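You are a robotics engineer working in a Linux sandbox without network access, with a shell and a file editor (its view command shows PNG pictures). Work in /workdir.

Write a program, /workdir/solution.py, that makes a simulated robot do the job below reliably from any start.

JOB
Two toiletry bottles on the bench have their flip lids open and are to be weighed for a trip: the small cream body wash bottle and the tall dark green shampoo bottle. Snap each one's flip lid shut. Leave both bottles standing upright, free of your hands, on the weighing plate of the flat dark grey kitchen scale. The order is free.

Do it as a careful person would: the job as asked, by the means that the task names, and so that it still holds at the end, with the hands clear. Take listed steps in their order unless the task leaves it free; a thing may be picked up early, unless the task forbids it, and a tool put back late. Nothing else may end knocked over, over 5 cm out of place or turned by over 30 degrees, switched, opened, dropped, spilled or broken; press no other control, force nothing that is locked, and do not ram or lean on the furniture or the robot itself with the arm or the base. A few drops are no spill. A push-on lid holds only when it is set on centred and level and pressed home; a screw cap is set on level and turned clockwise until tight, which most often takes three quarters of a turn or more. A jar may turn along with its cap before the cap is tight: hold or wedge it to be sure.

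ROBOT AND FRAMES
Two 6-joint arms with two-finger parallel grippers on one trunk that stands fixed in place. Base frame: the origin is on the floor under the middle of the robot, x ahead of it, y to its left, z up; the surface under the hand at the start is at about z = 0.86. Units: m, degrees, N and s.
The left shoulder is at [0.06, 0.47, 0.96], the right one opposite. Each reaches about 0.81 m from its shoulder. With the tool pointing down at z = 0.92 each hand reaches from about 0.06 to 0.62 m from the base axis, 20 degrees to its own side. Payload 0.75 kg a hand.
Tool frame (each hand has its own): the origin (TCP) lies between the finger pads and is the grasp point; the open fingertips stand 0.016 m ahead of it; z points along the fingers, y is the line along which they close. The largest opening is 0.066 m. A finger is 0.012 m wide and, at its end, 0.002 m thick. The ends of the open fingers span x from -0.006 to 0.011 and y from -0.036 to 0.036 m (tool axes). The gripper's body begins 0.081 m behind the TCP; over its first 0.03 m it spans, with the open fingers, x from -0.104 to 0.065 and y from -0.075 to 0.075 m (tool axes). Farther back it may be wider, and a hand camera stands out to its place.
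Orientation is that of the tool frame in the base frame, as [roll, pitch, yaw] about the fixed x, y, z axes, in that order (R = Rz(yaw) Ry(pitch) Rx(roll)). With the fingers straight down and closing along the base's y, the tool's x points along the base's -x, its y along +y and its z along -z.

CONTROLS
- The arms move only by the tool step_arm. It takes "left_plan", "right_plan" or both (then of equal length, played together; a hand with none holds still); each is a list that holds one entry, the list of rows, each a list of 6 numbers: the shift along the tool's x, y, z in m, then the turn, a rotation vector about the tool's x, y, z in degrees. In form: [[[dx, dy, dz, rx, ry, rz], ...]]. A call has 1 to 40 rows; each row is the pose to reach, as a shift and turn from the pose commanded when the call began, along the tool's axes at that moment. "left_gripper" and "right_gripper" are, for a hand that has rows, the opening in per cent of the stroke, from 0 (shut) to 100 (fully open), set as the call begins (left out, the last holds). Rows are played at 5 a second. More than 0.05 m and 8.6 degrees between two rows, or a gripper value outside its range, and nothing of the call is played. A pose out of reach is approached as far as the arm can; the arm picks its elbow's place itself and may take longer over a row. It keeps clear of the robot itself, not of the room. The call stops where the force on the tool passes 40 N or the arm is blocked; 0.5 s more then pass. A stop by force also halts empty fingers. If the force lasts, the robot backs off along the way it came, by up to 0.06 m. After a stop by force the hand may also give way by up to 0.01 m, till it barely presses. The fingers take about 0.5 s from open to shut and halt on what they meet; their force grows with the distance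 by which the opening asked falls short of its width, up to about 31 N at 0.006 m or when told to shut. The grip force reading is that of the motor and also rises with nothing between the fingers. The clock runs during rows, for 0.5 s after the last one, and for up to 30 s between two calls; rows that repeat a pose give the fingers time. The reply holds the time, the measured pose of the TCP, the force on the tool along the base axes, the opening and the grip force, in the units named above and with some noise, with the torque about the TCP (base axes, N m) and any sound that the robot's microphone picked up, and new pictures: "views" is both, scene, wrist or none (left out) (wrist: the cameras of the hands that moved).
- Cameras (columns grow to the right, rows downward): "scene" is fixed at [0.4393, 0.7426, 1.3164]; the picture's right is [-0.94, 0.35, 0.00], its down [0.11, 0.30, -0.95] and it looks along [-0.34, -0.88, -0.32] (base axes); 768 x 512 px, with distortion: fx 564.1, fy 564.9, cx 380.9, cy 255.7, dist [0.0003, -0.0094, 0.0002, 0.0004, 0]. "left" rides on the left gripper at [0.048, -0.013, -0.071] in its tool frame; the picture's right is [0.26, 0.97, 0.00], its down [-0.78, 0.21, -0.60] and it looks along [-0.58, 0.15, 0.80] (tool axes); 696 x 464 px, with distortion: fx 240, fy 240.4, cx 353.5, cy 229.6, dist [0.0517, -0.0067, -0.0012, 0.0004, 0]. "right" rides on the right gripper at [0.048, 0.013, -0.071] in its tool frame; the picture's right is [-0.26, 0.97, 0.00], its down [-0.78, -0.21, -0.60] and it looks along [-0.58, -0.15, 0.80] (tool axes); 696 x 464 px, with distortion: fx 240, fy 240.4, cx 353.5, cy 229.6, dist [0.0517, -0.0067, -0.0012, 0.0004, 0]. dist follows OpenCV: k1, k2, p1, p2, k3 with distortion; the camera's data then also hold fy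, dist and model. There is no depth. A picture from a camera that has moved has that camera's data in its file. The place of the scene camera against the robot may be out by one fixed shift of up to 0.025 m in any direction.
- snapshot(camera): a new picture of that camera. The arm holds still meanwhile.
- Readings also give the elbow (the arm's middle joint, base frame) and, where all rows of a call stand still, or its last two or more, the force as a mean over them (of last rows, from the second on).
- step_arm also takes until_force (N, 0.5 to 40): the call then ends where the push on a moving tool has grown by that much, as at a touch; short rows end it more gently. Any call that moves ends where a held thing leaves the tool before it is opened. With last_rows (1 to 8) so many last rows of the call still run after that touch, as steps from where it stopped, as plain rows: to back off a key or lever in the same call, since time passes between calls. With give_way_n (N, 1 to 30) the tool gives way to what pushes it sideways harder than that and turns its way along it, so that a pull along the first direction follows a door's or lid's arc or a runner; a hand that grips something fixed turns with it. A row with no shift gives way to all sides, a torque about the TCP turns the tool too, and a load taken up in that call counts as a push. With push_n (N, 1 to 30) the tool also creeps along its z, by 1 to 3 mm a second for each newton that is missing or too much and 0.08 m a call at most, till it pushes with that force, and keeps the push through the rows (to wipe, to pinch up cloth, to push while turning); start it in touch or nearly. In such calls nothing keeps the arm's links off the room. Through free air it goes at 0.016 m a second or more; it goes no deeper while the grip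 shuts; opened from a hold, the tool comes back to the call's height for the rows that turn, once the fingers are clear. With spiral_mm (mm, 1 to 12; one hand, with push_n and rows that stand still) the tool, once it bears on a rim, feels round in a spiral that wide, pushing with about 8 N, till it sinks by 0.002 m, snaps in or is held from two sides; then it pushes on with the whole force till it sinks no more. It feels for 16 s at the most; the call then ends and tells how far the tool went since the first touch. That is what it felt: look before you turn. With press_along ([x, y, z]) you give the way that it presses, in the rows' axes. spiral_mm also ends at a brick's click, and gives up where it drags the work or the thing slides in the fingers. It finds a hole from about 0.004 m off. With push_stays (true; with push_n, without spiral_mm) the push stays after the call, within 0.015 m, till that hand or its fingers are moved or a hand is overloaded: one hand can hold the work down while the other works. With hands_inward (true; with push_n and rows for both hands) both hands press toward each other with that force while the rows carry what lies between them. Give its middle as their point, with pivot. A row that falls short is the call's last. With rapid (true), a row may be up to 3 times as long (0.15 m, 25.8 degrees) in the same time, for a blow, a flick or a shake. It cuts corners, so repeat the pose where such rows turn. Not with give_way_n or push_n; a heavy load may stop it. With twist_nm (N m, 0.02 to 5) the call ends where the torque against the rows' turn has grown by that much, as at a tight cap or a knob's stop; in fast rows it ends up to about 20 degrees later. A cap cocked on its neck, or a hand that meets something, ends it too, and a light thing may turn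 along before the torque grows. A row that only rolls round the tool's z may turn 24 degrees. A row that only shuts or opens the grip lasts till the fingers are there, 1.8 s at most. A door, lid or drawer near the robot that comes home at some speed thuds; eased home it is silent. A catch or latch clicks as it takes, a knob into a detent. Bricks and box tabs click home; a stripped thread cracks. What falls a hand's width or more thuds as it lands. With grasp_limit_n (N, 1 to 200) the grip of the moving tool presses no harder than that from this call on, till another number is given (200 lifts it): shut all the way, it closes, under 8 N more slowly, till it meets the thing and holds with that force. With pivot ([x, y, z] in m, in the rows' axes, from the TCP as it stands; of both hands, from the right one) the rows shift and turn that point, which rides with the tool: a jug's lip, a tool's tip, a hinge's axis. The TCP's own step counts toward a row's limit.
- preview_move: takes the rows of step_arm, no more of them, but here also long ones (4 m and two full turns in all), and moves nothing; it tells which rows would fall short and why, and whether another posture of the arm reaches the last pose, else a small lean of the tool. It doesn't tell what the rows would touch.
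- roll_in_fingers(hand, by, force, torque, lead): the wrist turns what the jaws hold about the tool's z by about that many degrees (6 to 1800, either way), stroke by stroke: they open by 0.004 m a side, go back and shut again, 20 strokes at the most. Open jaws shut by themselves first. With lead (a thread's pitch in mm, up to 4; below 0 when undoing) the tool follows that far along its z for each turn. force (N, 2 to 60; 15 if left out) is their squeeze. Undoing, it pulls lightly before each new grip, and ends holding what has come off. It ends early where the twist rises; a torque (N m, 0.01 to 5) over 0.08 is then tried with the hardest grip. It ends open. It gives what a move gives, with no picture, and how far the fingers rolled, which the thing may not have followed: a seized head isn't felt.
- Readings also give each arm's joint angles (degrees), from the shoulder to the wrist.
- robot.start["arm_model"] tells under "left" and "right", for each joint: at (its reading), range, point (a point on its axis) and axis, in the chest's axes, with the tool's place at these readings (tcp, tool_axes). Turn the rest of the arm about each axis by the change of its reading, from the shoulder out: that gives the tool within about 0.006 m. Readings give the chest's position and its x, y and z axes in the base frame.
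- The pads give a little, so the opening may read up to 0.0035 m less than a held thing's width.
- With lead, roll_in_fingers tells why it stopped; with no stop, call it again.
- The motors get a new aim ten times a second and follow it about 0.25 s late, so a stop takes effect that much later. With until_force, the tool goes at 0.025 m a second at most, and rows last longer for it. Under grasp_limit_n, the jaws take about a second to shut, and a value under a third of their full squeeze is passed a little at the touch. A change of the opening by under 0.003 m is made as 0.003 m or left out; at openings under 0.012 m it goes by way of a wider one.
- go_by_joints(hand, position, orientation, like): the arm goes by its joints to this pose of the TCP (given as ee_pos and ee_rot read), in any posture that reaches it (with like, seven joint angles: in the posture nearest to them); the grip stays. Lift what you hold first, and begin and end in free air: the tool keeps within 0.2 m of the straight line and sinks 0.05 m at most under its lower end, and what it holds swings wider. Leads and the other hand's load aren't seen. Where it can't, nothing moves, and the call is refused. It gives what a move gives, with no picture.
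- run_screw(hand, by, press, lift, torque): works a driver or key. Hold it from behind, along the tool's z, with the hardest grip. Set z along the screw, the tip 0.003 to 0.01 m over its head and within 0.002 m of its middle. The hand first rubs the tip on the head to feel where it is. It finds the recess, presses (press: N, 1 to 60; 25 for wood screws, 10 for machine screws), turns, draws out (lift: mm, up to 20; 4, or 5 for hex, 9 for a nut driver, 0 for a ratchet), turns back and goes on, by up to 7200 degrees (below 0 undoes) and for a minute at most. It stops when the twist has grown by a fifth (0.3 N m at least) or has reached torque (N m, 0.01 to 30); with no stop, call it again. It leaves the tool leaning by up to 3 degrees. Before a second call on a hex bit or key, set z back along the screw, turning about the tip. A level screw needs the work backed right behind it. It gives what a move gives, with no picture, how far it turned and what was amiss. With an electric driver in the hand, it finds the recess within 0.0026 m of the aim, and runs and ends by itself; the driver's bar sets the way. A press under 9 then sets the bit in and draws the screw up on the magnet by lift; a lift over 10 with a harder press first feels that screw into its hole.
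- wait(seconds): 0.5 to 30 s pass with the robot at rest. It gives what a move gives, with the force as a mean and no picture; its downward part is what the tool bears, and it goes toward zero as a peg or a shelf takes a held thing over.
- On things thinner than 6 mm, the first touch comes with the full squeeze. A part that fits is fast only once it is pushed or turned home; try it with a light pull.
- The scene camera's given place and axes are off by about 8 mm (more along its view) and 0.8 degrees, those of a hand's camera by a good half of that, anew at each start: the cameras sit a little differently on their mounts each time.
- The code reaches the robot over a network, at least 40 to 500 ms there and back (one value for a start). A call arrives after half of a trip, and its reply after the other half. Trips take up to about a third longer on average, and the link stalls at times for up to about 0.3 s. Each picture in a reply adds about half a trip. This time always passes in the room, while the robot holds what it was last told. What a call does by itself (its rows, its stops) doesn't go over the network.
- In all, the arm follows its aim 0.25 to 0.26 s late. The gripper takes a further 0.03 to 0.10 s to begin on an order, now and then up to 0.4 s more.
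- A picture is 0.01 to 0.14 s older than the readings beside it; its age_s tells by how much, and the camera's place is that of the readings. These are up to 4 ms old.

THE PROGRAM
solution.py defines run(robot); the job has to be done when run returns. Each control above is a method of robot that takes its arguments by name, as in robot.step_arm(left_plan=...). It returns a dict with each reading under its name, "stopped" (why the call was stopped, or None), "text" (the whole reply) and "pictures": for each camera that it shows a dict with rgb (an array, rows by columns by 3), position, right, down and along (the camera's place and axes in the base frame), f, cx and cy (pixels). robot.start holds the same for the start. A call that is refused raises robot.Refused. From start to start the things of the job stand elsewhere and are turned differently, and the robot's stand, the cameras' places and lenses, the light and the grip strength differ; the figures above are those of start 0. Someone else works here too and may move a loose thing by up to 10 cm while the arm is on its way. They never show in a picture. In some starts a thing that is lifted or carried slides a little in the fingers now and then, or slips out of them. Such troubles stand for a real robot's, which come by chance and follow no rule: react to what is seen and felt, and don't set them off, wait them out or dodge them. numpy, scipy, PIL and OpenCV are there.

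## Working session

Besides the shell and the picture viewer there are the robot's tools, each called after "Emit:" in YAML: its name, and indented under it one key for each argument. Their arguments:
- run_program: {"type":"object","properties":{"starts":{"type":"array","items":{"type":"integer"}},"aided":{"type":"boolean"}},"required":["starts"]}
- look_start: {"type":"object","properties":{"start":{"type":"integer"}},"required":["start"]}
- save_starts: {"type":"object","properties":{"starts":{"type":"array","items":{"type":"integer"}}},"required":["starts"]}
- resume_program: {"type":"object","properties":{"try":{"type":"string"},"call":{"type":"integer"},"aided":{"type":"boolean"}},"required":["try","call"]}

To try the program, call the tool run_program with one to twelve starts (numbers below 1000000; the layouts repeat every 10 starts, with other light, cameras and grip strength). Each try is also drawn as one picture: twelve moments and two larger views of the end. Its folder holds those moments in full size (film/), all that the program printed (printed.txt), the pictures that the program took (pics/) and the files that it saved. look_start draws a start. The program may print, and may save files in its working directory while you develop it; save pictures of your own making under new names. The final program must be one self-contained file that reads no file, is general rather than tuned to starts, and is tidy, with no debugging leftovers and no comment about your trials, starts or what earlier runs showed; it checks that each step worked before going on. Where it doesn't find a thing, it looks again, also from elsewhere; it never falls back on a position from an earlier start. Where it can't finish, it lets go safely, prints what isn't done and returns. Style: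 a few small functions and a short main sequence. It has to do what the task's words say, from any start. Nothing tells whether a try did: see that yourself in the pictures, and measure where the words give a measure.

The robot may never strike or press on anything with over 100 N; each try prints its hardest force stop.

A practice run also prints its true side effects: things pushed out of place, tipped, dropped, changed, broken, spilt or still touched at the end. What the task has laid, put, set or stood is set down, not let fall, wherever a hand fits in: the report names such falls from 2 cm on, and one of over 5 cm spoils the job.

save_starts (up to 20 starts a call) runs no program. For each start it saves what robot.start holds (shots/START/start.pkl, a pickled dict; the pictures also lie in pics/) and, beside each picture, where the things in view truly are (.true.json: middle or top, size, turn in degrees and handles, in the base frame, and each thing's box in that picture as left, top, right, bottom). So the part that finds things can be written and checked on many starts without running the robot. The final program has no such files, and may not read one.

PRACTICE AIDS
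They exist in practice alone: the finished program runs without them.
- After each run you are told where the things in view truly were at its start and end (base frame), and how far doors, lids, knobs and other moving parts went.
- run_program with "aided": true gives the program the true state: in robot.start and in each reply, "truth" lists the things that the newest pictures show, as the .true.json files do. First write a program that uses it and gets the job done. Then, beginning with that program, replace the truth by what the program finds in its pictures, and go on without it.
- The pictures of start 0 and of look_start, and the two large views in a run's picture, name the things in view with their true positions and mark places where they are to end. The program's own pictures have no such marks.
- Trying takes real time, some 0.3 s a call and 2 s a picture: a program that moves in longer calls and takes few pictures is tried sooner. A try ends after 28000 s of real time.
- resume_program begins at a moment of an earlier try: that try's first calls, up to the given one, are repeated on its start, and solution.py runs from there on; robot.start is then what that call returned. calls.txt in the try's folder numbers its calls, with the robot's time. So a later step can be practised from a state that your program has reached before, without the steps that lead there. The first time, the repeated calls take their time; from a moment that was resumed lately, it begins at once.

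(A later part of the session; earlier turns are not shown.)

Emit:
run_program:
  starts: [120340,231451,342562,453673,564784,675895,786906,897017,908128,119239,220345,331458]

```text
start 120340: the program ran to its end; ended at 421 s after 233 calls; force stops 0; side effects: none; picture: runs/032_start120340/film.png
truly, at the start (base frame, m): body wash bottle flip lid middle [0.314, 0.333, 1.002], turned to 110.0 degrees (shut 0.0, open 150.0); body wash bottle middle [0.32, 0.31, 0.923], turned 15.0 degrees; kitchen scale pan top [0.35, 0.072, 0.878], turned 180.0 degrees; shampoo bottle flip lid middle [0.334, -0.097, 1.072], turned to 110.0 degrees (shut 0.0, open 150.0); shampoo bottle middle [0.327, -0.074, 0.958], turned -162.0 degrees; kitchen scale tare button middle [0.295, 0.176, 0.879], slid to -0.0 (shut 0.0, open 0.002); clothespin jaw middle [0.475, -0.368, 0.869], turned to -0.0 degrees (shut 0.0, open 14.0); clothespin middle [0.483, -0.371, 0.869], turned -89.0 degrees; clothespin jaw middle [0.503, -0.372, 0.869], turned to -0.0 degrees (shut 0.0, open 14.0); clothespin middle [0.511, -0.375, 0.869], turned -88.0 degrees; clothespin jaw middle [0.531, -0.367, 0.869], turned to -0.0 degrees (shut 0.0, open 14.0); clothespin jaw middle [0.475, -0.277, 0.869], turned to -0.0 degrees (shut 0.0, open 14.0); clothespin middle [0.539, -0.37, 0.869], turned -87.0 degrees; clothespin middle [0.483, -0.28, 0.869], turned -86.0 degrees; kitchen scale middle [0.35, 0.09, 0.869], turned 180.0 degrees; peg tray middle [0.53, -0.325, 0.872], turned -90.0 degrees
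truly, at the end (base frame, m): body wash bottle flip lid middle [0.383, 0.102, 1.009], turned to -0.0 degrees (shut 0.0, open 150.0); body wash bottle middle [0.382, 0.103, 0.941], turned 25.0 degrees; kitchen scale pan top [0.35, 0.072, 0.878], turned 180.0 degrees; shampoo bottle flip lid middle [0.328, 0.047, 1.079], turned to -0.0 degrees (shut 0.0, open 150.0); shampoo bottle middle [0.328, 0.046, 0.976], turned -173.0 degrees; kitchen scale tare button middle [0.295, 0.176, 0.879], slid to -0.0 (shut 0.0, open 0.002)
truly, parts that move: body wash bottle flip lid turns from 0 (shut) to 150 (open) degrees: 110 at the start, 0 to 110 on the way, -0 at the end; shampoo bottle flip lid turns from 0 (shut) to 150 (open) degrees: 110 at the start, -0 to 110 on the way, -0 at the end; kitchen scale tare button slides from 0 (shut) to 2 (open) mm: -0 at the start, -0 to -0 on the way, -0 at the end; clothespin jaw turns from 0 (shut) to 14 (open) degrees: -0 at the start, -0 to -0 on the way, -0 at the end; clothespin jaw turns from 0 (shut) to 14 (open) degrees: -0 at the start, -0 to -0 on the way, -0 at the end; clothespin jaw turns from 0 (shut) to 14 (open) degrees: -0 at the start, -0 to -0 on the way, -0 at the end; clothespin jaw turns from 0 (shut) to 14 (open) degrees: -0 at the start, -0 to -0 on the way, -0 at the end; clothespin jaw turns from 0 (shut) to 14 (open) degrees: -0 at the start, -0 to -0 on the way, -0 at the end

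start 231451: the program ran to its end; ended at 350 s after 175 calls; force stops 0; side effects: none; picture: runs/032_start231451/film.png
truly, at the start (base frame, m): body wash bottle flip lid middle [0.353, 0.393, 1.002], turned to 110.0 degrees (shut 0.0, open 150.0); body wash bottle middle [0.331, 0.402, 0.923], turned -111.0 degrees; kitchen scale pan top [0.4, 0.122, 0.878], turned 180.0 degrees; shampoo bottle flip lid middle [0.341, -0.058, 1.072], turned to 110.0 degrees (shut 0.0, open 150.0); shampoo bottle middle [0.365, -0.058, 0.958], turned 89.0 degrees; kitchen scale tare button middle [0.345, 0.226, 0.879], slid to -0.0 (shut 0.0, open 0.002); kitchen scale middle [0.4, 0.14, 0.869], turned 180.0 degrees; clothespin middle [0.533, -0.321, 0.869], turned -89.0 degrees; clothespin jaw middle [0.553, -0.322, 0.869], turned to -0.0 degrees (shut 0.0, open 14.0); clothespin middle [0.561, -0.325, 0.869], turned -88.0 degrees; clothespin jaw middle [0.581, -0.317, 0.869], turned to -0.0 degrees (shut 0.0, open 14.0); clothespin middle [0.589, -0.32, 0.869], turned -87.0 degrees; clothespin middle [0.533, -0.23, 0.869], turned -86.0 degrees; clothespin jaw middle [0.609, -0.32, 0.869], turned to -0.0 degrees (shut 0.0, open 14.0); peg tray middle [0.58, -0.275, 0.872], turned -90.0 degrees
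truly, at the end (base frame, m): body wash bottle flip lid middle [0.429, 0.154, 1.009], turned to -0.0 degrees (shut 0.0, open 150.0); body wash bottle middle [0.43, 0.154, 0.941], turned -109.0 degrees; kitchen scale pan top [0.4, 0.122, 0.878], turned 180.0 degrees; shampoo bottle flip lid middle [0.369, 0.092, 1.079], turned to 0.0 degrees (shut 0.0, open 150.0); shampoo bottle middle [0.368, 0.091, 0.976], turned 117.0 degrees; kitchen scale tare button middle [0.345, 0.226, 0.879], slid to -0.0 (shut 0.0, open 0.002); kitchen scale middle [0.4, 0.14, 0.869], turned 180.0 degrees
truly, parts that move: body wash bottle flip lid turns from 0 (shut) to 150 (open) degrees: 110 at the start, -0 to 110 on the way, -0 at the end; shampoo bottle flip lid turns from 0 (shut) to 150 (open) degrees: 110 at the start, 0 to 110 on the way, 0 at the end; kitchen scale tare button slides from 0 (shut) to 2 (open) mm: -0 at the start, -0 to -0 on the way, -0 at the end; clothespin jaw turns from 0 (shut) to 14 (open) degrees: -0 at the start, -0 to -0 on the way, -0 at the end; clothespin jaw turns from 0 (shut) to 14 (open) degrees: -0 at the start, -0 to -0 on the way, -0 at the end; clothespin jaw turns from 0 (shut) to 14 (open) degrees: -0 at the start, -0 to -0 on the way, -0 at the end; clothespin jaw turns from 0 (shut) to 14 (open) degrees: -0 at the start, -0 to -0 on the way, -0 at the end; clothespin jaw turns from 0 (shut) to 14 (open) degrees: -0 at the start, -0 to -0 on the way, -0 at the end

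start 342562: the program ran to its end; ended at 411 s after 213 calls; force stops 0; side effects: none; picture: runs/032_start342562/film.png
truly, at the start (base frame, m): body wash bottle flip lid middle [0.403, 0.31, 1.002], turned to 110.0 degrees (shut 0.0, open 150.0); body wash bottle middle [0.379, 0.313, 0.923], turned -97.0 degrees; kitchen scale pan top [0.4, 0.072, 0.878], turned 180.0 degrees; shampoo bottle flip lid middle [0.354, -0.094, 1.072], turned to 110.0 degrees (shut 0.0, open 150.0); shampoo bottle middle [0.338, -0.076, 0.958], turned -138.0 degrees; kitchen scale tare button middle [0.345, 0.176, 0.879], slid to -0.0 (shut 0.0, open 0.002); kitchen scale middle [0.4, 0.09, 0.869], turned 180.0 degrees; clothespin middle [0.533, -0.371, 0.869], turned -89.0 degrees; clothespin jaw middle [0.553, -0.372, 0.869], turned to -0.0 degrees (shut 0.0, open 14.0); clothespin middle [0.561, -0.375, 0.869], turned -88.0 degrees; clothespin jaw middle [0.581, -0.367, 0.869], turned to -0.0 degrees (shut 0.0, open 14.0); clothespin middle [0.589, -0.37, 0.869], turned -87.0 degrees; peg tray middle [0.58, -0.325, 0.872], turned -90.0 degrees; clothespin jaw middle [0.553, -0.272, 0.869], turned to -0.0 degrees (shut 0.0, open 14.0); clothespin jaw middle [0.609, -0.37, 0.869], turned to -0.0 degrees (shut 0.0, open 14.0); clothespin middle [0.561, -0.275, 0.869], turned -87.0 degrees
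truly, at the end (base frame, m): body wash bottle flip lid middle [0.429, 0.104, 1.009], turned to -0.0 degrees (shut 0.0, open 150.0); body wash bottle middle [0.43, 0.104, 0.941], turned -123.0 degrees; kitchen scale pan top [0.4, 0.072, 0.878], turned 180.0 degrees; shampoo bottle flip lid middle [0.37, 0.053, 1.079], turned to -0.0 degrees (shut 0.0, open 150.0); shampoo bottle middle [0.37, 0.053, 0.976], turned -175.0 degrees; kitchen scale tare button middle [0.345, 0.176, 0.879], slid to -0.0 (shut 0.0, open 0.002)
truly, parts that move: body wash bottle flip lid turns from 0 (shut) to 150 (open) degrees: 110 at the start, -0 to 110 on the way, -0 at the end; shampoo bottle flip lid turns from 0 (shut) to 150 (open) degrees: 110 at the start, 0 to 110 on the way, -0 at the end; kitchen scale tare button slides from 0 (shut) to 2 (open) mm: -0 at the start, -0 to -0 on the way, -0 at the end; clothespin jaw turns from 0 (shut) to 14 (open) degrees: -0 at the start, -0 to -0 on the way, -0 at the end; clothespin jaw turns from 0 (shut) to 14 (open) degrees: -0 at the start, -0 to -0 on the way, -0 at the end; clothespin jaw turns from 0 (shut) to 14 (open) degrees: -0 at the start, -0 to -0 on the way, -0 at the end; clothespin jaw turns from 0 (shut) to 14 (open) degrees: -0 at the start, -0 to -0 on the way, -0 at the end; middle bench drawer slides from 0 (shut) to 360 (open) mm: 0 at the start, 0 to 0 on the way, 0 at the end

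start 453673: the program ran to its end; ended at 342 s after 191 calls; force stops 0; side effects: none; picture: runs/032_start453673/film.png
truly, at the start (base frame, m): body wash bottle flip lid middle [0.389, 0.384, 1.002], turned to 110.0 degrees (shut 0.0, open 150.0); body wash bottle middle [0.413, 0.382, 0.923], turned 85.0 degrees; kitchen scale pan top [0.4, 0.172, 0.878], turned 180.0 degrees; shampoo bottle flip lid middle [0.386, -0.117, 1.072], turned to 110.0 degrees (shut 0.0, open 150.0); shampoo bottle middle [0.408, -0.108, 0.958], turned 112.0 degrees; kitchen scale tare button middle [0.345, 0.276, 0.879], slid to -0.0 (shut 0.0, open 0.002); kitchen scale middle [0.4, 0.19, 0.869], turned 180.0 degrees; clothespin jaw middle [0.525, -0.268, 0.869], turned to -0.0 degrees (shut 0.0, open 14.0); clothespin middle [0.533, -0.271, 0.869], turned -89.0 degrees; clothespin jaw middle [0.553, -0.272, 0.869], turned to -0.0 degrees (shut 0.0, open 14.0); clothespin middle [0.561, -0.275, 0.869], turned -88.0 degrees; laundry pod middle [0.548, 0.078, 0.873], turned -92.0 degrees
truly, at the end (base frame, m): body wash bottle flip lid middle [0.431, 0.2, 1.009], turned to -0.0 degrees (shut 0.0, open 150.0); body wash bottle middle [0.431, 0.2, 0.941], turned 61.0 degrees; kitchen scale pan top [0.4, 0.172, 0.878], turned 180.0 degrees; shampoo bottle flip lid middle [0.371, 0.144, 1.079], turned to -0.0 degrees (shut 0.0, open 150.0); shampoo bottle middle [0.371, 0.143, 0.976], turned 145.0 degrees; kitchen scale tare button middle [0.345, 0.276, 0.879], slid to -0.0 (shut 0.0, open 0.002); kitchen scale middle [0.4, 0.19, 0.869], turned 180.0 degrees
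truly, parts that move: body wash bottle flip lid turns from 0 (shut) to 150 (open) degrees: 110 at the start, -0 to 110 on the way, -0 at the end; shampoo bottle flip lid turns from 0 (shut) to 150 (open) degrees: 110 at the start, -0 to 110 on the way, -0 at the end; kitchen scale tare button slides from 0 (shut) to 2 (open) mm: -0 at the start, -0 to -0 on the way, -0 at the end; clothespin jaw turns from 0 (shut) to 14 (open) degrees: -0 at the start, -0 to -0 on the way, -0 at the end; clothespin jaw turns from 0 (shut) to 14 (open) degrees: -0 at the start, -0 to -0 on the way, -0 at the end; clothespin jaw turns from 0 (shut) to 14 (open) degrees: -0 at the start, -0 to -0 on the way, -0 at the end; clothespin jaw turns from 0 (shut) to 14 (open) degrees: -0 at the start, -0 to -0 on the way, -0 at the end; clothespin jaw turns from 0 (shut) to 14 (open) degrees: -0 at the start, -0 to -0 on the way, -0 at the end

start 564784: the program ran to its end; ended at 328 s after 161 calls; force stops 0; side effects: none; picture: runs/032_start564784/film.png
truly, at the start (base frame, m): body wash bottle flip lid middle [0.322, 0.362, 1.002], turned to 110.0 degrees (shut 0.0, open 150.0); body wash bottle middle [0.315, 0.339, 0.923], turned -17.0 degrees; kitchen scale pan top [0.35, 0.022, 0.878], turned 180.0 degrees; shampoo bottle flip lid middle [0.355, -0.142, 1.072], turned to 110.0 degrees (shut 0.0, open 150.0); shampoo bottle middle [0.359, -0.166, 0.958], turned 10.0 degrees; kitchen scale tare button middle [0.295, 0.126, 0.879], slid to -0.0 (shut 0.0, open 0.002); clothespin jaw middle [0.475, -0.418, 0.869], turned to -0.0 degrees (shut 0.0, open 14.0); clothespin middle [0.483, -0.421, 0.869], turned -89.0 degrees; clothespin jaw middle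 [0.503, -0.422, 0.869], turned to -0.0 degrees (shut 0.0, open 14.0); clothespin middle [0.511, -0.425, 0.869], turned -88.0 degrees; clothespin middle [0.483, -0.33, 0.869], turned -86.0 degrees; kitchen scale middle [0.35, 0.04, 0.869], turned 180.0 degrees; clothespin jaw middle [0.531, -0.417, 0.869], turned to -0.0 degrees (shut 0.0, open 14.0); clothespin middle [0.539, -0.42, 0.869], turned -87.0 degrees; clothespin jaw middle [0.503, -0.322, 0.869], turned to -0.0 degrees (shut 0.0, open 14.0); peg tray middle [0.53, -0.375, 0.872], turned -90.0 degrees
truly, at the end (base frame, m): body wash bottle flip lid middle [0.322, 0.051, 1.009], turned to -0.0 degrees (shut 0.0, open 150.0); body wash bottle middle [0.322, 0.052, 0.941], turned -7.0 degrees; kitchen scale pan top [0.35, 0.022, 0.878], turned -180.0 degrees; shampoo bottle flip lid middle [0.379, 0.0, 1.079], turned to -0.0 degrees (shut 0.0, open 150.0); shampoo bottle middle [0.379, 0.0, 0.976], turned -15.0 degrees; kitchen scale tare button middle [0.295, 0.126, 0.879], slid to -0.0 (shut 0.0, open 0.002)
truly, parts that move: body wash bottle flip lid turns from 0 (shut) to 150 (open) degrees: 110 at the start, -0 to 110 on the way, -0 at the end; shampoo bottle flip lid turns from 0 (shut) to 150 (open) degrees: 110 at the start, 0 to 110 on the way, -0 at the end; kitchen scale tare button slides from 0 (shut) to 2 (open) mm: -0 at the start, -0 to -0 on the way, -0 at the end; clothespin jaw turns from 0 (shut) to 14 (open) degrees: -0 at the start, -0 to -0 on the way, -0 at the end; clothespin jaw turns from 0 (shut) to 14 (open) degrees: -0 at the start, -0 to -0 on the way, -0 at the end; clothespin jaw turns from 0 (shut) to 14 (open) degrees: -0 at the start, -0 to -0 on the way, -0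 at the end; clothespin jaw turns from 0 (shut) to 14 (open) degrees: -0 at the start, -0 to -0 on the way, -0 at the end; clothespin jaw turns from 0 (shut) to 14 (open) degrees: -0 at the start, -0 to -0 on the way, -0 at the end

start 675895: the program ran to its end; ended at 408 s after 180 calls; force stops 0; side effects: none; picture: runs/032_start675895/film.png
truly, at the start (base frame, m): body wash bottle flip lid middle [0.471, 0.261, 1.002], turned to 110.0 degrees (shut 0.0, open 150.0); body wash bottle middle [0.447, 0.256, 0.923], turned -79.0 degrees; kitchen scale pan top [0.4, 0.072, 0.878], turned 180.0 degrees; shampoo bottle flip lid middle [0.299, -0.214, 1.072], turned to 110.0 degrees (shut 0.0, open 150.0); shampoo bottle middle [0.321, -0.204, 0.958], turned 115.0 degrees; clothespin jaw middle [0.525, -0.368, 0.869], turned to -0.0 degrees (shut 0.0, open 14.0); clothespin middle [0.533, -0.371, 0.869], turned -89.0 degrees; clothespin jaw middle [0.553, -0.372, 0.869], turned to -0.0 degrees (shut 0.0, open 14.0); clothespin middle [0.561, -0.375, 0.869], turned -88.0 degrees; clothespin jaw middle [0.581, -0.367, 0.869], turned to -0.0 degrees (shut 0.0, open 14.0); clothespin middle [0.533, -0.28, 0.869], turned -86.0 degrees; clothespin middle [0.589, -0.37, 0.869], turned -87.0 degrees; peg tray middle [0.58, -0.325, 0.872], turned -90.0 degrees; clothespin jaw middle [0.553, -0.272, 0.869], turned to -0.0 degrees (shut 0.0, open 14.0); clothespin jaw middle [0.609, -0.37, 0.869], turned to -0.0 degrees (shut 0.0, open 14.0); clothespin middle [0.561, -0.275, 0.869], turned -87.0 degrees
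truly, at the end (base frame, m): body wash bottle flip lid middle [0.428, 0.099, 1.009], turned to -0.0 degrees (shut 0.0, open 150.0); body wash bottle middle [0.428, 0.099, 0.941], turned -112.0 degrees; kitchen scale pan top [0.4, 0.072, 0.878], turned 180.0 degrees; shampoo bottle flip lid middle [0.37, 0.041, 1.079], turned to -0.0 degrees (shut 0.0, open 150.0); shampoo bottle middle [0.37, 0.04, 0.976], turned 128.0 degrees; kitchen scale tare button middle [0.345, 0.176, 0.879], slid to -0.0 (shut 0.0, open 0.002)
truly, parts that move: body wash bottle flip lid turns from 0 (shut) to 150 (open) degrees: 110 at the start, 0 to 110 on the way, -0 at the end; shampoo bottle flip lid turns from 0 (shut) to 150 (open) degrees: 110 at the start, -0 to 110 on the way, -0 at the end; clothespin jaw turns from 0 (shut) to 14 (open) degrees: -0 at the start, -0 to -0 on the way, -0 at the end; clothespin jaw turns from 0 (shut) to 14 (open) degrees: -0 at the start, -0 to -0 on the way, -0 at the end; clothespin jaw turns from 0 (shut) to 14 (open) degrees: -0 at the start, -0 to -0 on the way, -0 at the end; clothespin jaw turns from 0 (shut) to 14 (open) degrees: -0 at the start, -0 to -0 on the way, -0 at the end; clothespin jaw turns from 0 (shut) to 14 (open) degrees: -0 at the start, -0 to -0 on the way, -0 at the end; kitchen scale tare button slides from 0 (shut) to 2 (open) mm: -0 at the start, -0 to -0 on the way, -0 at the end

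start 786906: the program ran to its end; ended at 393 s after 183 calls; force stops 0; side effects: none; picture: runs/032_start786906/film.png
truly, at the start (base frame, m): body wash bottle flip lid middle [0.524, 0.271, 1.002], turned to 110.0 degrees (shut 0.0, open 150.0); body wash bottle middle [0.527, 0.295, 0.923], turned 173.0 degrees; kitchen scale pan top [0.55, 0.022, 0.878], turned 180.0 degrees; shampoo bottle flip lid middle [0.608, -0.28, 1.072], turned to 110.0 degrees (shut 0.0, open 150.0); shampoo bottle middle [0.595, -0.3, 0.958], turned -33.0 degrees
truly, at the end (base frame, m): body wash bottle flip lid middle [0.52, 0.05, 1.009], turned to 0.0 degrees (shut 0.0, open 150.0); body wash bottle middle [0.521, 0.05, 0.941], turned -154.0 degrees; kitchen scale pan top [0.55, 0.022, 0.878], turned 180.0 degrees; shampoo bottle flip lid middle [0.576, -0.003, 1.079], turned to -0.0 degrees (shut 0.0, open 150.0); shampoo bottle middle [0.577, -0.003, 0.976], turned -24.0 degrees
truly, parts that move: body wash bottle flip lid turns from 0 (shut) to 150 (open) degrees: 110 at the start, -0 to 110 on the way, 0 at the end; shampoo bottle flip lid turns from 0 (shut) to 150 (open) degrees: 110 at the start, 0 to 110 on the way, -0 at the end; kitchen scale tare button slides from 0 (shut) to 2 (open) mm: -0 at the start, -0 to -0 on the way, -0 at the end; middle bench drawer slides from 0 (shut) to 360 (open) mm: 0 at the start, 0 to 0 on the way, 0 at the end; clothespin jaw turns from 0 (shut) to 14 (open) degrees: -0 at the start, -0 to -0 on the way, -0 at the end; clothespin jaw turns from 0 (shut) to 14 (open) degrees: -0 at the start, -0 to -0 on the way, -0 at the end; clothespin jaw turns from 0 (shut) to 14 (open) degrees: -0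 at the start, -0 to -0 on the way, -0 at the end; clothespin jaw turns from 0 (shut) to 14 (open) degrees: -0 at the start, -0 to -0 on the way, -0 at the end

start 897017: the program ran to its end; ended at 307 s after 155 calls; force stops 0; side effects: none; picture: runs/032_start897017/film.png
truly, at the start (base frame, m): body wash bottle flip lid middle [0.454, 0.334, 1.002], turned to 110.0 degrees (shut 0.0, open 150.0); body wash bottle middle [0.443, 0.312, 0.923], turned -26.0 degrees; shampoo bottle flip lid middle [0.474, -0.036, 1.072], turned to 110.0 degrees (shut 0.0, open 150.0); shampoo bottle middle [0.473, -0.06, 0.958], turned -2.0 degrees; kitchen scale tare button middle [0.395, 0.176, 0.879], slid to -0.0 (shut 0.0, open 0.002); kitchen scale middle [0.45, 0.09, 0.869], turned 180.0 degrees; clothespin middle [0.583, -0.371, 0.869], turned -89.0 degrees; clothespin jaw middle [0.603, -0.372, 0.869], turned to -0.0 degrees (shut 0.0, open 14.0); clothespin middle [0.611, -0.375, 0.869], turned -88.0 degrees; clothespin middle [0.583, -0.28, 0.869], turned -86.0 degrees
truly, at the end (base frame, m): body wash bottle flip lid middle [0.487, 0.102, 1.009], turned to -0.0 degrees (shut 0.0, open 150.0); body wash bottle middle [0.487, 0.103, 0.941], turned 11.0 degrees; kitchen scale pan top [0.45, 0.072, 0.878], turned 180.0 degrees; shampoo bottle flip lid middle [0.416, 0.038, 1.079], turned to -0.0 degrees (shut 0.0, open 150.0); shampoo bottle middle [0.417, 0.039, 0.976], turned -13.0 degrees; kitchen scale tare button middle [0.395, 0.176, 0.879], slid to -0.0 (shut 0.0, open 0.002)
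truly, parts that move: body wash bottle flip lid turns from 0 (shut) to 150 (open) degrees: 110 at the start, -0 to 110 on the way, -0 at the end; shampoo bottle flip lid turns from 0 (shut) to 150 (open) degrees: 110 at the start, 0 to 110 on the way, -0 at the end; kitchen scale tare button slides from 0 (shut) to 2 (open) mm: -0 at the start, -0 to -0 on the way, -0 at the end; clothespin jaw turns from 0 (shut) to 14 (open) degrees: -0 at the start, -0 to -0 on the way, -0 at the end; middle bench drawer slides from 0 (shut) to 360 (open) mm: 0 at the start, 0 to 0 on the way, 0 at the end; clothespin jaw turns from 0 (shut) to 14 (open) degrees: -0 at the start, -0 to -0 on the way, -0 at the end; clothespin jaw turns from 0 (shut) to 14 (open) degrees: -0 at the start, -0 to -0 on the way, -0 at the end; clothespin jaw turns from 0 (shut) to 14 (open) degrees: -0 at the start, -0 to -0 on the way, -0 at the end

start 908128: the program ran to its end; ended at 380 s after 188 calls; force stops 0; side effects: none; picture: runs/032_start908128/film.png
truly, at the start (base frame, m): body wash bottle flip lid middle [0.459, 0.1, 1.002], turned to 110.0 degrees (shut 0.0, open 150.0); body wash bottle middle [0.469, 0.122, 0.923], turned 154.0 degrees; kitchen scale pan top [0.5, -0.128, 0.878], turned 180.0 degrees; shampoo bottle flip lid middle [0.464, -0.315, 1.072], turned to 110.0 degrees (shut 0.0, open 150.0); shampoo bottle middle [0.467, -0.291, 0.958], turned 174.0 degrees; kitchen scale tare button middle [0.445, -0.024, 0.879], slid to -0.0 (shut 0.0, open 0.002); kitchen scale middle [0.5, -0.11, 0.869], turned 180.0 degrees
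truly, at the end (base frame, m): body wash bottle flip lid middle [0.47, -0.103, 1.009], turned to -0.0 degrees (shut 0.0, open 150.0); body wash bottle middle [0.47, -0.104, 0.941], turned -168.0 degrees; kitchen scale pan top [0.5, -0.128, 0.878], turned 180.0 degrees; shampoo bottle flip lid middle [0.53, -0.146, 1.079], turned to -0.0 degrees (shut 0.0, open 150.0); shampoo bottle middle [0.53, -0.147, 0.976], turned 154.0 degrees
truly, parts that move: body wash bottle flip lid turns from 0 (shut) to 150 (open) degrees: 110 at the start, -0 to 110 on the way, -0 at the end; shampoo bottle flip lid turns from 0 (shut) to 150 (open) degrees: 110 at the start, -0 to 110 on the way, -0 at the end; kitchen scale tare button slides from 0 (shut) to 2 (open) mm: -0 at the start, -0 to -0 on the way, -0 at the end; middle bench drawer slides from 0 (shut) to 360 (open) mm: 0 at the start, 0 to 0 on the way, 0 at the end; clothespin jaw turns from 0 (shut) to 14 (open) degrees: -0 at the start, -0 to -0 on the way, -0 at the end; clothespin jaw turns from 0 (shut) to 14 (open) degrees: -0 at the start, -0 to -0 on the way, -0 at the end; clothespin jaw turns from 0 (shut) to 14 (open) degrees: -0 at the start, -0 to -0 on the way, -0 at the end; clothespin jaw turns from 0 (shut) to 14 (open) degrees: -0 at the start, -0 to -0 on the way, -0 at the end

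start 119239: the program ran to its end; ended at 409 s after 217 calls; force stops 0; side effects: none; picture: runs/032_start119239/film.png
truly, at the start (base frame, m): body wash bottle flip lid middle [0.501, 0.257, 1.002], turned to 110.0 degrees (shut 0.0, open 150.0); body wash bottle middle [0.522, 0.269, 0.923], turned 121.0 degrees; kitchen scale pan top [0.5, 0.072, 0.878], turned 180.0 degrees; shampoo bottle flip lid middle [0.512, -0.226, 1.072], turned to 110.0 degrees (shut 0.0, open 150.0); shampoo bottle middle [0.512, -0.202, 0.958], turned -180.0 degrees; kitchen scale tare button middle [0.445, 0.176, 0.879], slid to -0.0 (shut 0.0, open 0.002); clothespin jaw middle [0.625, -0.368, 0.869], turned to -0.0 degrees (shut 0.0, open 14.0)
truly, at the end (base frame, m): body wash bottle flip lid middle [0.537, 0.105, 1.009], turned to 0.0 degrees (shut 0.0, open 150.0); body wash bottle middle [0.538, 0.105, 0.941], turned -96.0 degrees; kitchen scale pan top [0.5, 0.072, 0.878], turned 180.0 degrees; shampoo bottle flip lid middle [0.472, 0.049, 1.079], turned to -0.0 degrees (shut 0.0, open 150.0); shampoo bottle middle [0.472, 0.049, 0.976], turned 176.0 degrees; kitchen scale tare button middle [0.445, 0.176, 0.879], slid to -0.0 (shut 0.0, open 0.002)
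truly, parts that move: body wash bottle flip lid turns from 0 (shut) to 150 (open) degrees: 110 at the start, 0 to 110 on the way, 0 at the end; shampoo bottle flip lid turns from 0 (shut) to 150 (open) degrees: 110 at the start, 0 to 110 on the way, -0 at the end; kitchen scale tare button slides from 0 (shut) to 2 (open) mm: -0 at the start, -0 to -0 on the way, -0 at the end; clothespin jaw turns from 0 (shut) to 14 (open) degrees: -0 at the start, -0 to -0 on the way, -0 at the end; middle bench drawer slides from 0 (shut) to 360 (open) mm: 0 at the start, 0 to 0 on the way, 0 at the end; clothespin jaw turns from 0 (shut) to 14 (open) degrees: -0 at the start, -0 to -0 on the way, -0 at the end; clothespin jaw turns from 0 (shut) to 14 (open) degrees: -0 at the start, -0 to -0 on the way, -0 at the end; clothespin jaw turns from 0 (shut) to 14 (open) degrees: -0 at the start, -0 to -0 on the way, -0 at the end

start 220345: the program ran to its end; ended at 386 s after 194 calls; force stops 0; side effects: none; picture: runs/032_start220345/film.png
truly, at the start (base frame, m): body wash bottle flip lid middle [0.471, 0.261, 1.002], turned to 110.0 degrees (shut 0.0, open 150.0); body wash bottle middle [0.447, 0.256, 0.923], turned -79.0 degrees; kitchen scale pan top [0.4, 0.072, 0.878], turned 180.0 degrees; shampoo bottle flip lid middle [0.299, -0.214, 1.072], turned to 110.0 degrees (shut 0.0, open 150.0); shampoo bottle middle [0.321, -0.204, 0.958], turned 115.0 degrees; kitchen scale tare button middle [0.345, 0.176, 0.879], slid to -0.0 (shut 0.0, open 0.002); kitchen scale middle [0.4, 0.09, 0.869], turned 180.0 degrees; clothespin jaw middle [0.525, -0.368, 0.869], turned to -0.0 degrees (shut 0.0, open 14.0); clothespin middle [0.533, -0.371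, 0.869], turned -89.0 degrees; clothespin jaw middle [0.553, -0.372, 0.869], turned to -0.0 degrees (shut 0.0, open 14.0); clothespin middle [0.561, -0.375, 0.869], turned -88.0 degrees; clothespin jaw middle [0.525, -0.277, 0.869], turned to -0.0 degrees (shut 0.0, open 14.0); clothespin jaw middle [0.581, -0.367, 0.869], turned to -0.0 degrees (shut 0.0, open 14.0); clothespin middle [0.533, -0.28, 0.869], turned -86.0 degrees; clothespin middle [0.589, -0.37, 0.869], turned -87.0 degrees; peg tray middle [0.58, -0.325, 0.872], turned -90.0 degrees
truly, at the end (base frame, m): body wash bottle flip lid middle [0.434, 0.101, 1.009], turned to -0.0 degrees (shut 0.0, open 150.0); body wash bottle middle [0.434, 0.101, 0.941], turned -111.0 degrees; kitchen scale pan top [0.4, 0.072, 0.878], turned 180.0 degrees; shampoo bottle flip lid middle [0.37, 0.05, 1.079], turned to -0.0 degrees (shut 0.0, open 150.0); shampoo bottle middle [0.37, 0.049, 0.976], turned 131.0 degrees; kitchen scale tare button middle [0.345, 0.176, 0.879], slid to -0.0 (shut 0.0, open 0.002)
truly, parts that move: body wash bottle flip lid turns from 0 (shut) to 150 (open) degrees: 110 at the start, 0 to 110 on the way, -0 at the end; shampoo bottle flip lid turns from 0 (shut) to 150 (open) degrees: 110 at the start, 0 to 110 on the way, -0 at the end; kitchen scale tare button slides from 0 (shut) to 2 (open) mm: -0 at the start, -0 to -0 on the way, -0 at the end; clothespin jaw turns from 0 (shut) to 14 (open) degrees: -0 at the start, -0 to -0 on the way, -0 at the end; clothespin jaw turns from 0 (shut) to 14 (open) degrees: -0 at the start, -0 to -0 on the way, -0 at the end; clothespin jaw turns from 0 (shut) to 14 (open) degrees: -0 at the start, -0 to -0 on the way, -0 at the end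; clothespin jaw turns from 0 (shut) to 14 (open) degrees: -0 at the start, -0 to -0 on the way, -0 at the end; clothespin jaw turns from 0 (shut) to 14 (open) degrees: -0 at the start, -0 to -0 on the way, -0 at the end

start 331458: the program ran to its end; ended at 359 s after 205 calls; force stops 0; side effects: none; picture: runs/032_start331458/film.png
truly, at the start (base frame, m): body wash bottle flip lid middle [0.459, 0.1, 1.002], turned to 110.0 degrees (shut 0.0, open 150.0); body wash bottle middle [0.469, 0.122, 0.923], turned 154.0 degrees; kitchen scale pan top [0.5, -0.128, 0.878], turned 180.0 degrees; shampoo bottle flip lid middle [0.464, -0.315, 1.072], turned to 110.0 degrees (shut 0.0, open 150.0); shampoo bottle middle [0.467, -0.291, 0.958], turned 174.0 degrees; kitchen scale tare button middle [0.445, -0.024, 0.879], slid to -0.0 (shut 0.0, open 0.002); kitchen scale middle [0.5, -0.11, 0.869], turned 180.0 degrees
truly, at the end (base frame, m): body wash bottle flip lid middle [0.472, -0.103, 1.009], turned to -0.0 degrees (shut 0.0, open 150.0); body wash bottle middle [0.472, -0.104, 0.941], turned -165.0 degrees; kitchen scale pan top [0.5, -0.128, 0.878], turned 180.0 degrees; shampoo bottle flip lid middle [0.531, -0.156, 1.079], turned to -0.0 degrees (shut 0.0, open 150.0); shampoo bottle middle [0.531, -0.157, 0.976], turned 158.0 degrees
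truly, parts that move: body wash bottle flip lid turns from 0 (shut) to 150 (open) degrees: 110 at the start, -0 to 110 on the way, -0 at the end; shampoo bottle flip lid turns from 0 (shut) to 150 (open) degrees: 110 at the start, 0 to 110 on the way, -0 at the end; kitchen scale tare button slides from 0 (shut) to 2 (open) mm: -0 at the start, -0 to -0 on the way, -0 at the end; clothespin jaw turns from 0 (shut) to 14 (open) degrees: -0 at the start, -0 to -0 on the way, -0 at the end; clothespin jaw turns from 0 (shut) to 14 (open) degrees: -0 at the start, -0 to -0 on the way, -0 at the end; clothespin jaw turns from 0 (shut) to 14 (open) degrees: -0 at the start, -0 to -0 on the way, -0 at the end; middle bench drawer slides from 0 (shut) to 360 (open) mm: 0 at the start, 0 to 0 on the way, 0 at the end
```

```bash
cd /workdir/runs; for d in 032_*; do echo -n "${d#032_start}:$(grep -c snapshot $d/calls.txt)/$(wc -c < $d/printed.txt) "; done; echo; cat > ../dev/mont3.py <<'P'
import sys,glob,cv2,numpy as np
rows=[]
for a in sys.argv[1:]:
    run,i,j=a.split(':'); fs=sorted(glob.glob(f'/workdir/runs/{run}/pics/*.png'))[3:][int(i):int(j)]; t=[]
    for f in fs:
        im=cv2.resize(cv2.imread(f)[0:360,170:530],(116,116),interpolation=cv2.INTER_AREA); cv2.putText(im,f.split('/')[-1][:5],(2,11),0,0.4,(0,255,255),1); t.append(im)
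    while len(t)%12: t.append(0*t[0])
    rows+=[np.hstack(t[k:k+12]) for k in range(0,len(t),12)]+[np.full((6,1392,3),255,np.uint8)]
cv2.imwrite('/workdir/dev/mont.png',np.vstack(rows))
P
python ../dev/mont3.py 032_start119239:10:70 032_start120340:10:70
```

```text
119239:72/0 120340:72/0 220345:62/0 231451:59/0 331458:60/0 342562:72/0 453673:60/0 564784:58/0 675895:60/0 786906:68/0 897017:60/0 908128:59/0 
```

View /workdir/dev/mont.png

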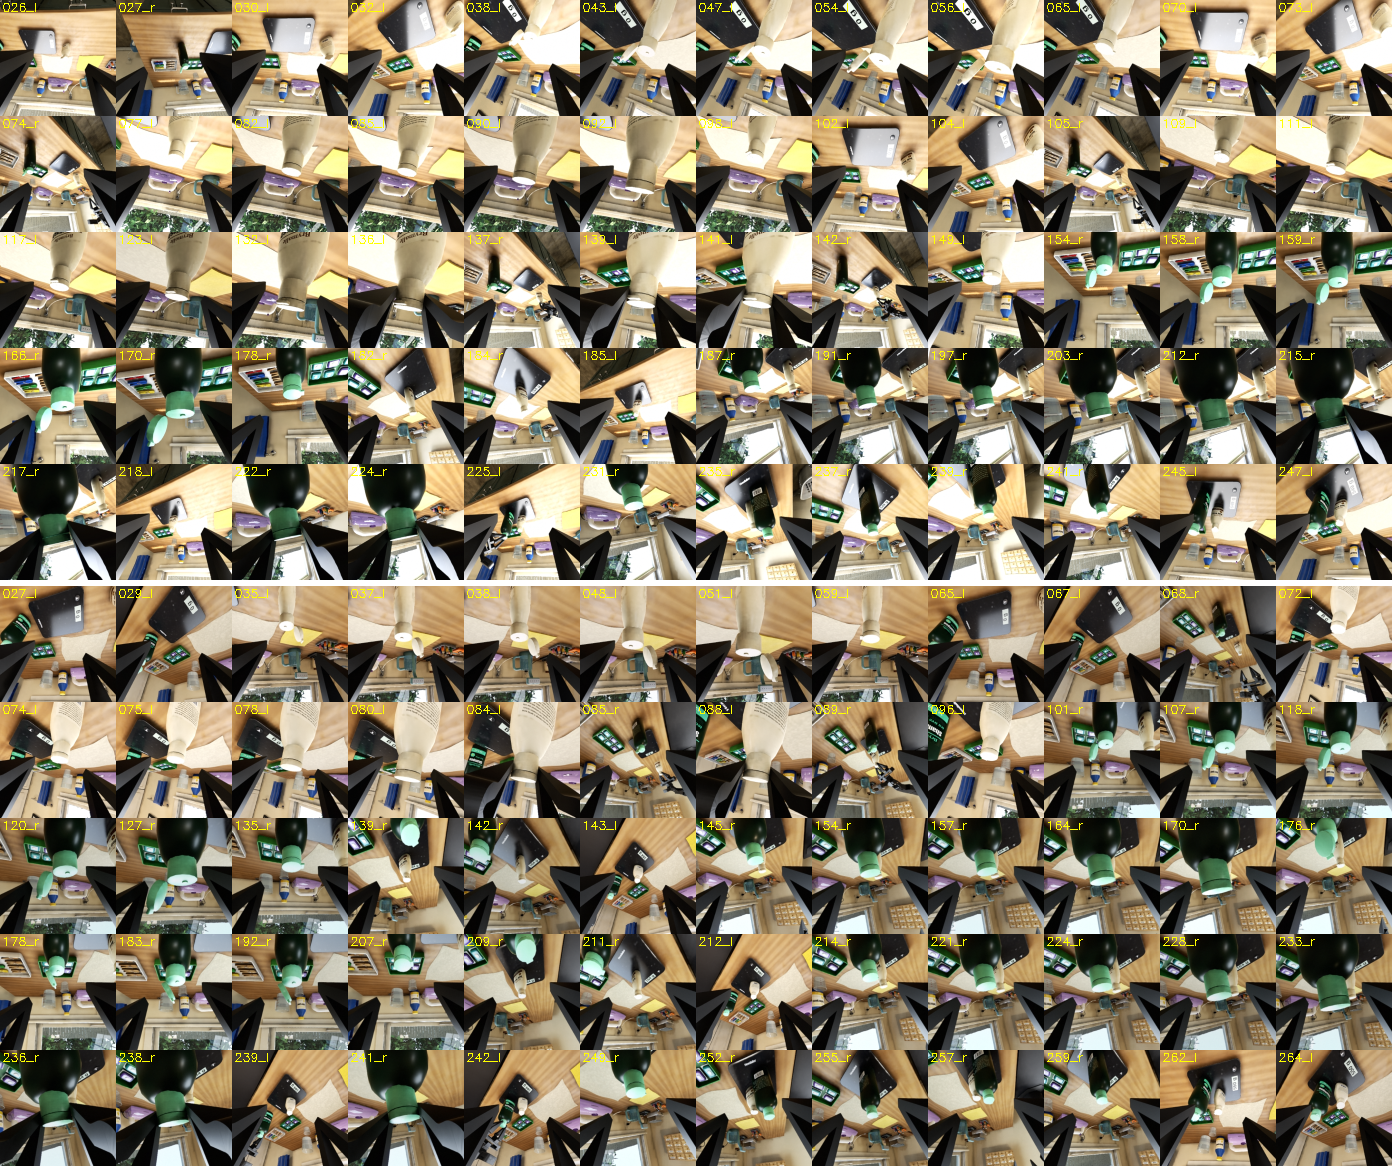

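```bash
cd /workdir && cmp solution.py dev/final_v3.py && echo same && python dev/mont3.py 032_start342562:10:70 032_start786906:10:70 && ls -la dev/mont.png && cat dev/mont3.py | head -50
```

```text
same
-rw-r--r-- 1 agent agent 3111178 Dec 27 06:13 dev/mont.png
import sys,glob,cv2,numpy as np
rows=[]
for a in sys.argv[1:]:
    run,i,j=a.split(':'); fs=sorted(glob.glob(f'/workdir/runs/{run}/pics/*.png'))[3:][int(i):int(j)]; t=[]
    for f in fs:
        im=cv2.resize(cv2.imread(f)[0:360,170:530],(116,116),interpolation=cv2.INTER_AREA); cv2.putText(im,f.split('/')[-1][:5],(2,11),0,0.4,(0,255,255),1); t.append(im)
    while len(t)%12: t.append(0*t[0])
    rows+=[np.hstack(t[k:k+12]) for k in range(0,len(t),12)]+[np.full((6,1392,3),255,np.uint8)]
cv2.imwrite('/workdir/dev/mont.png',np.vstack(rows))
```

View /workdir/dev/mont.png

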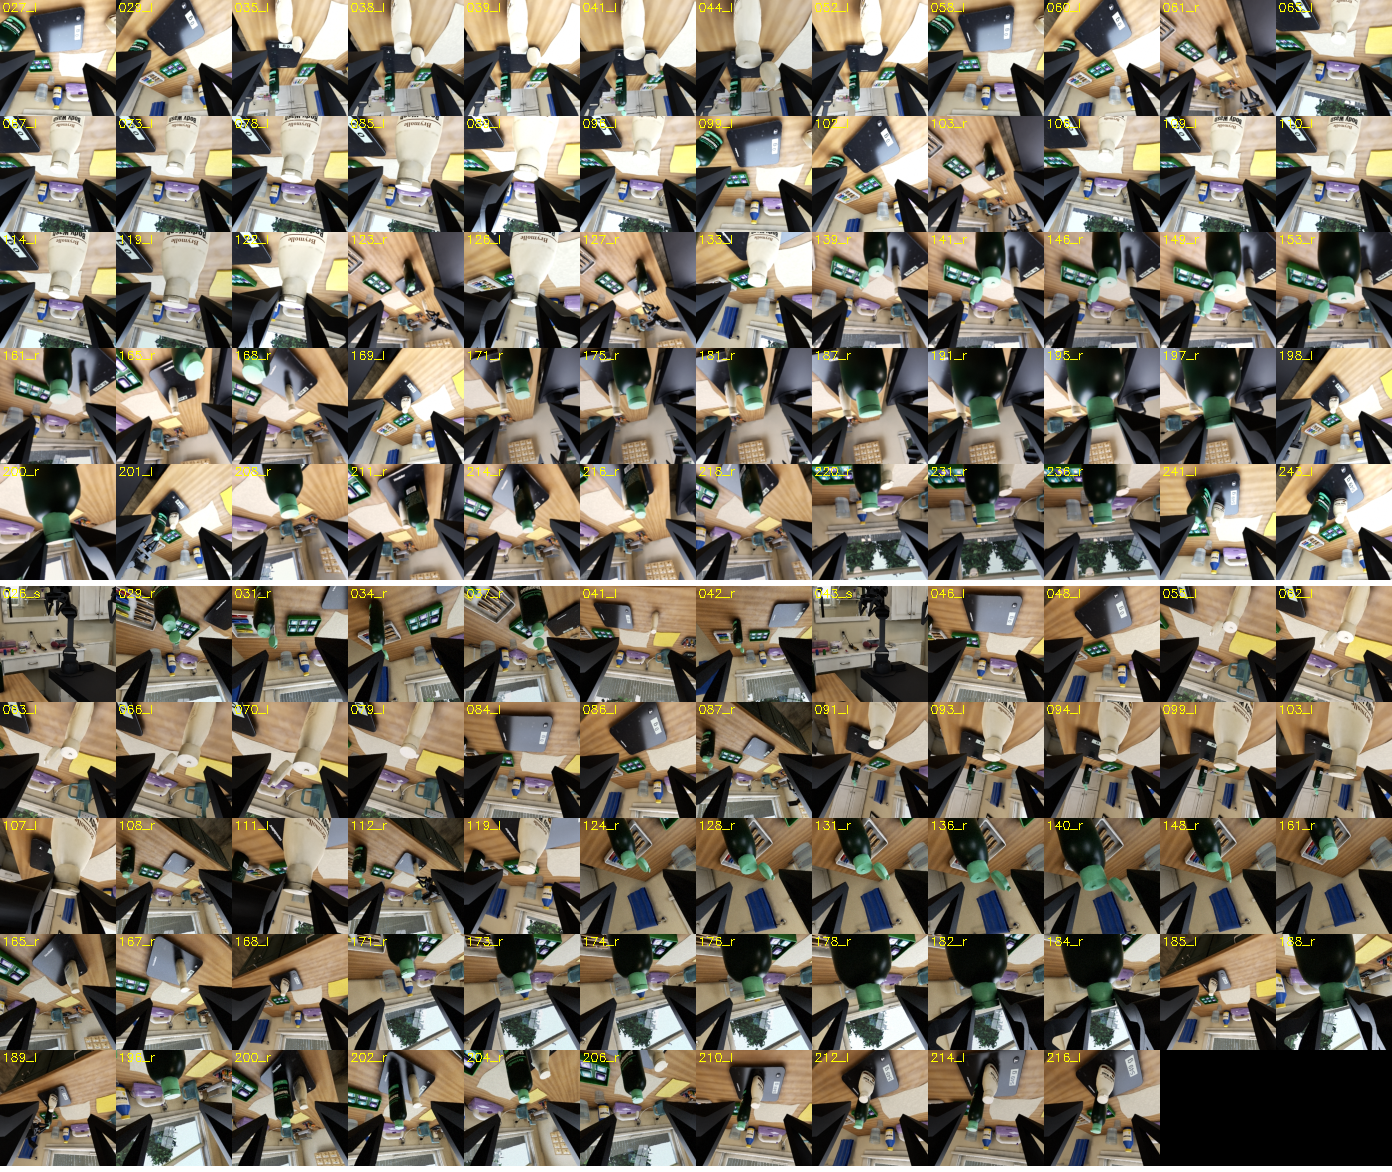

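```bash
cd /workdir && sed -n 84,99p runs/032_start342562/calls.txt | cut -c1-260; echo; grep -n "def take\|def carry\|def grasp\|def lift\|def move_to_scale\|def deliver" solution.py; python -m py_compile solution.py && echo compiled; grep -n "open(\|truth\|imwrite\|pickle" solution.py
```

```text
84 178.4 s step_arm
85 178.6 s snapshot
86 182.1 s step_arm
87 182.3 s snapshot
88 183.4 s snapshot
89 186.4 s step_arm
90 187.7 s step_arm
91 189.1 s step_arm
92 189.2 s snapshot
93 192.0 s step_arm
94 193.3 s step_arm
95 194.6 s step_arm
96 194.9 s snapshot
97 197.8 s step_arm
98 200.1 s step_arm
99 200.3 s snapshot

632:def grasp_point(bottle, axes):
748:    def grasp_axes(self, arm, bottle):
858:    def carry(self, arm, bottle, point, height, swing, speed):
compiled
```

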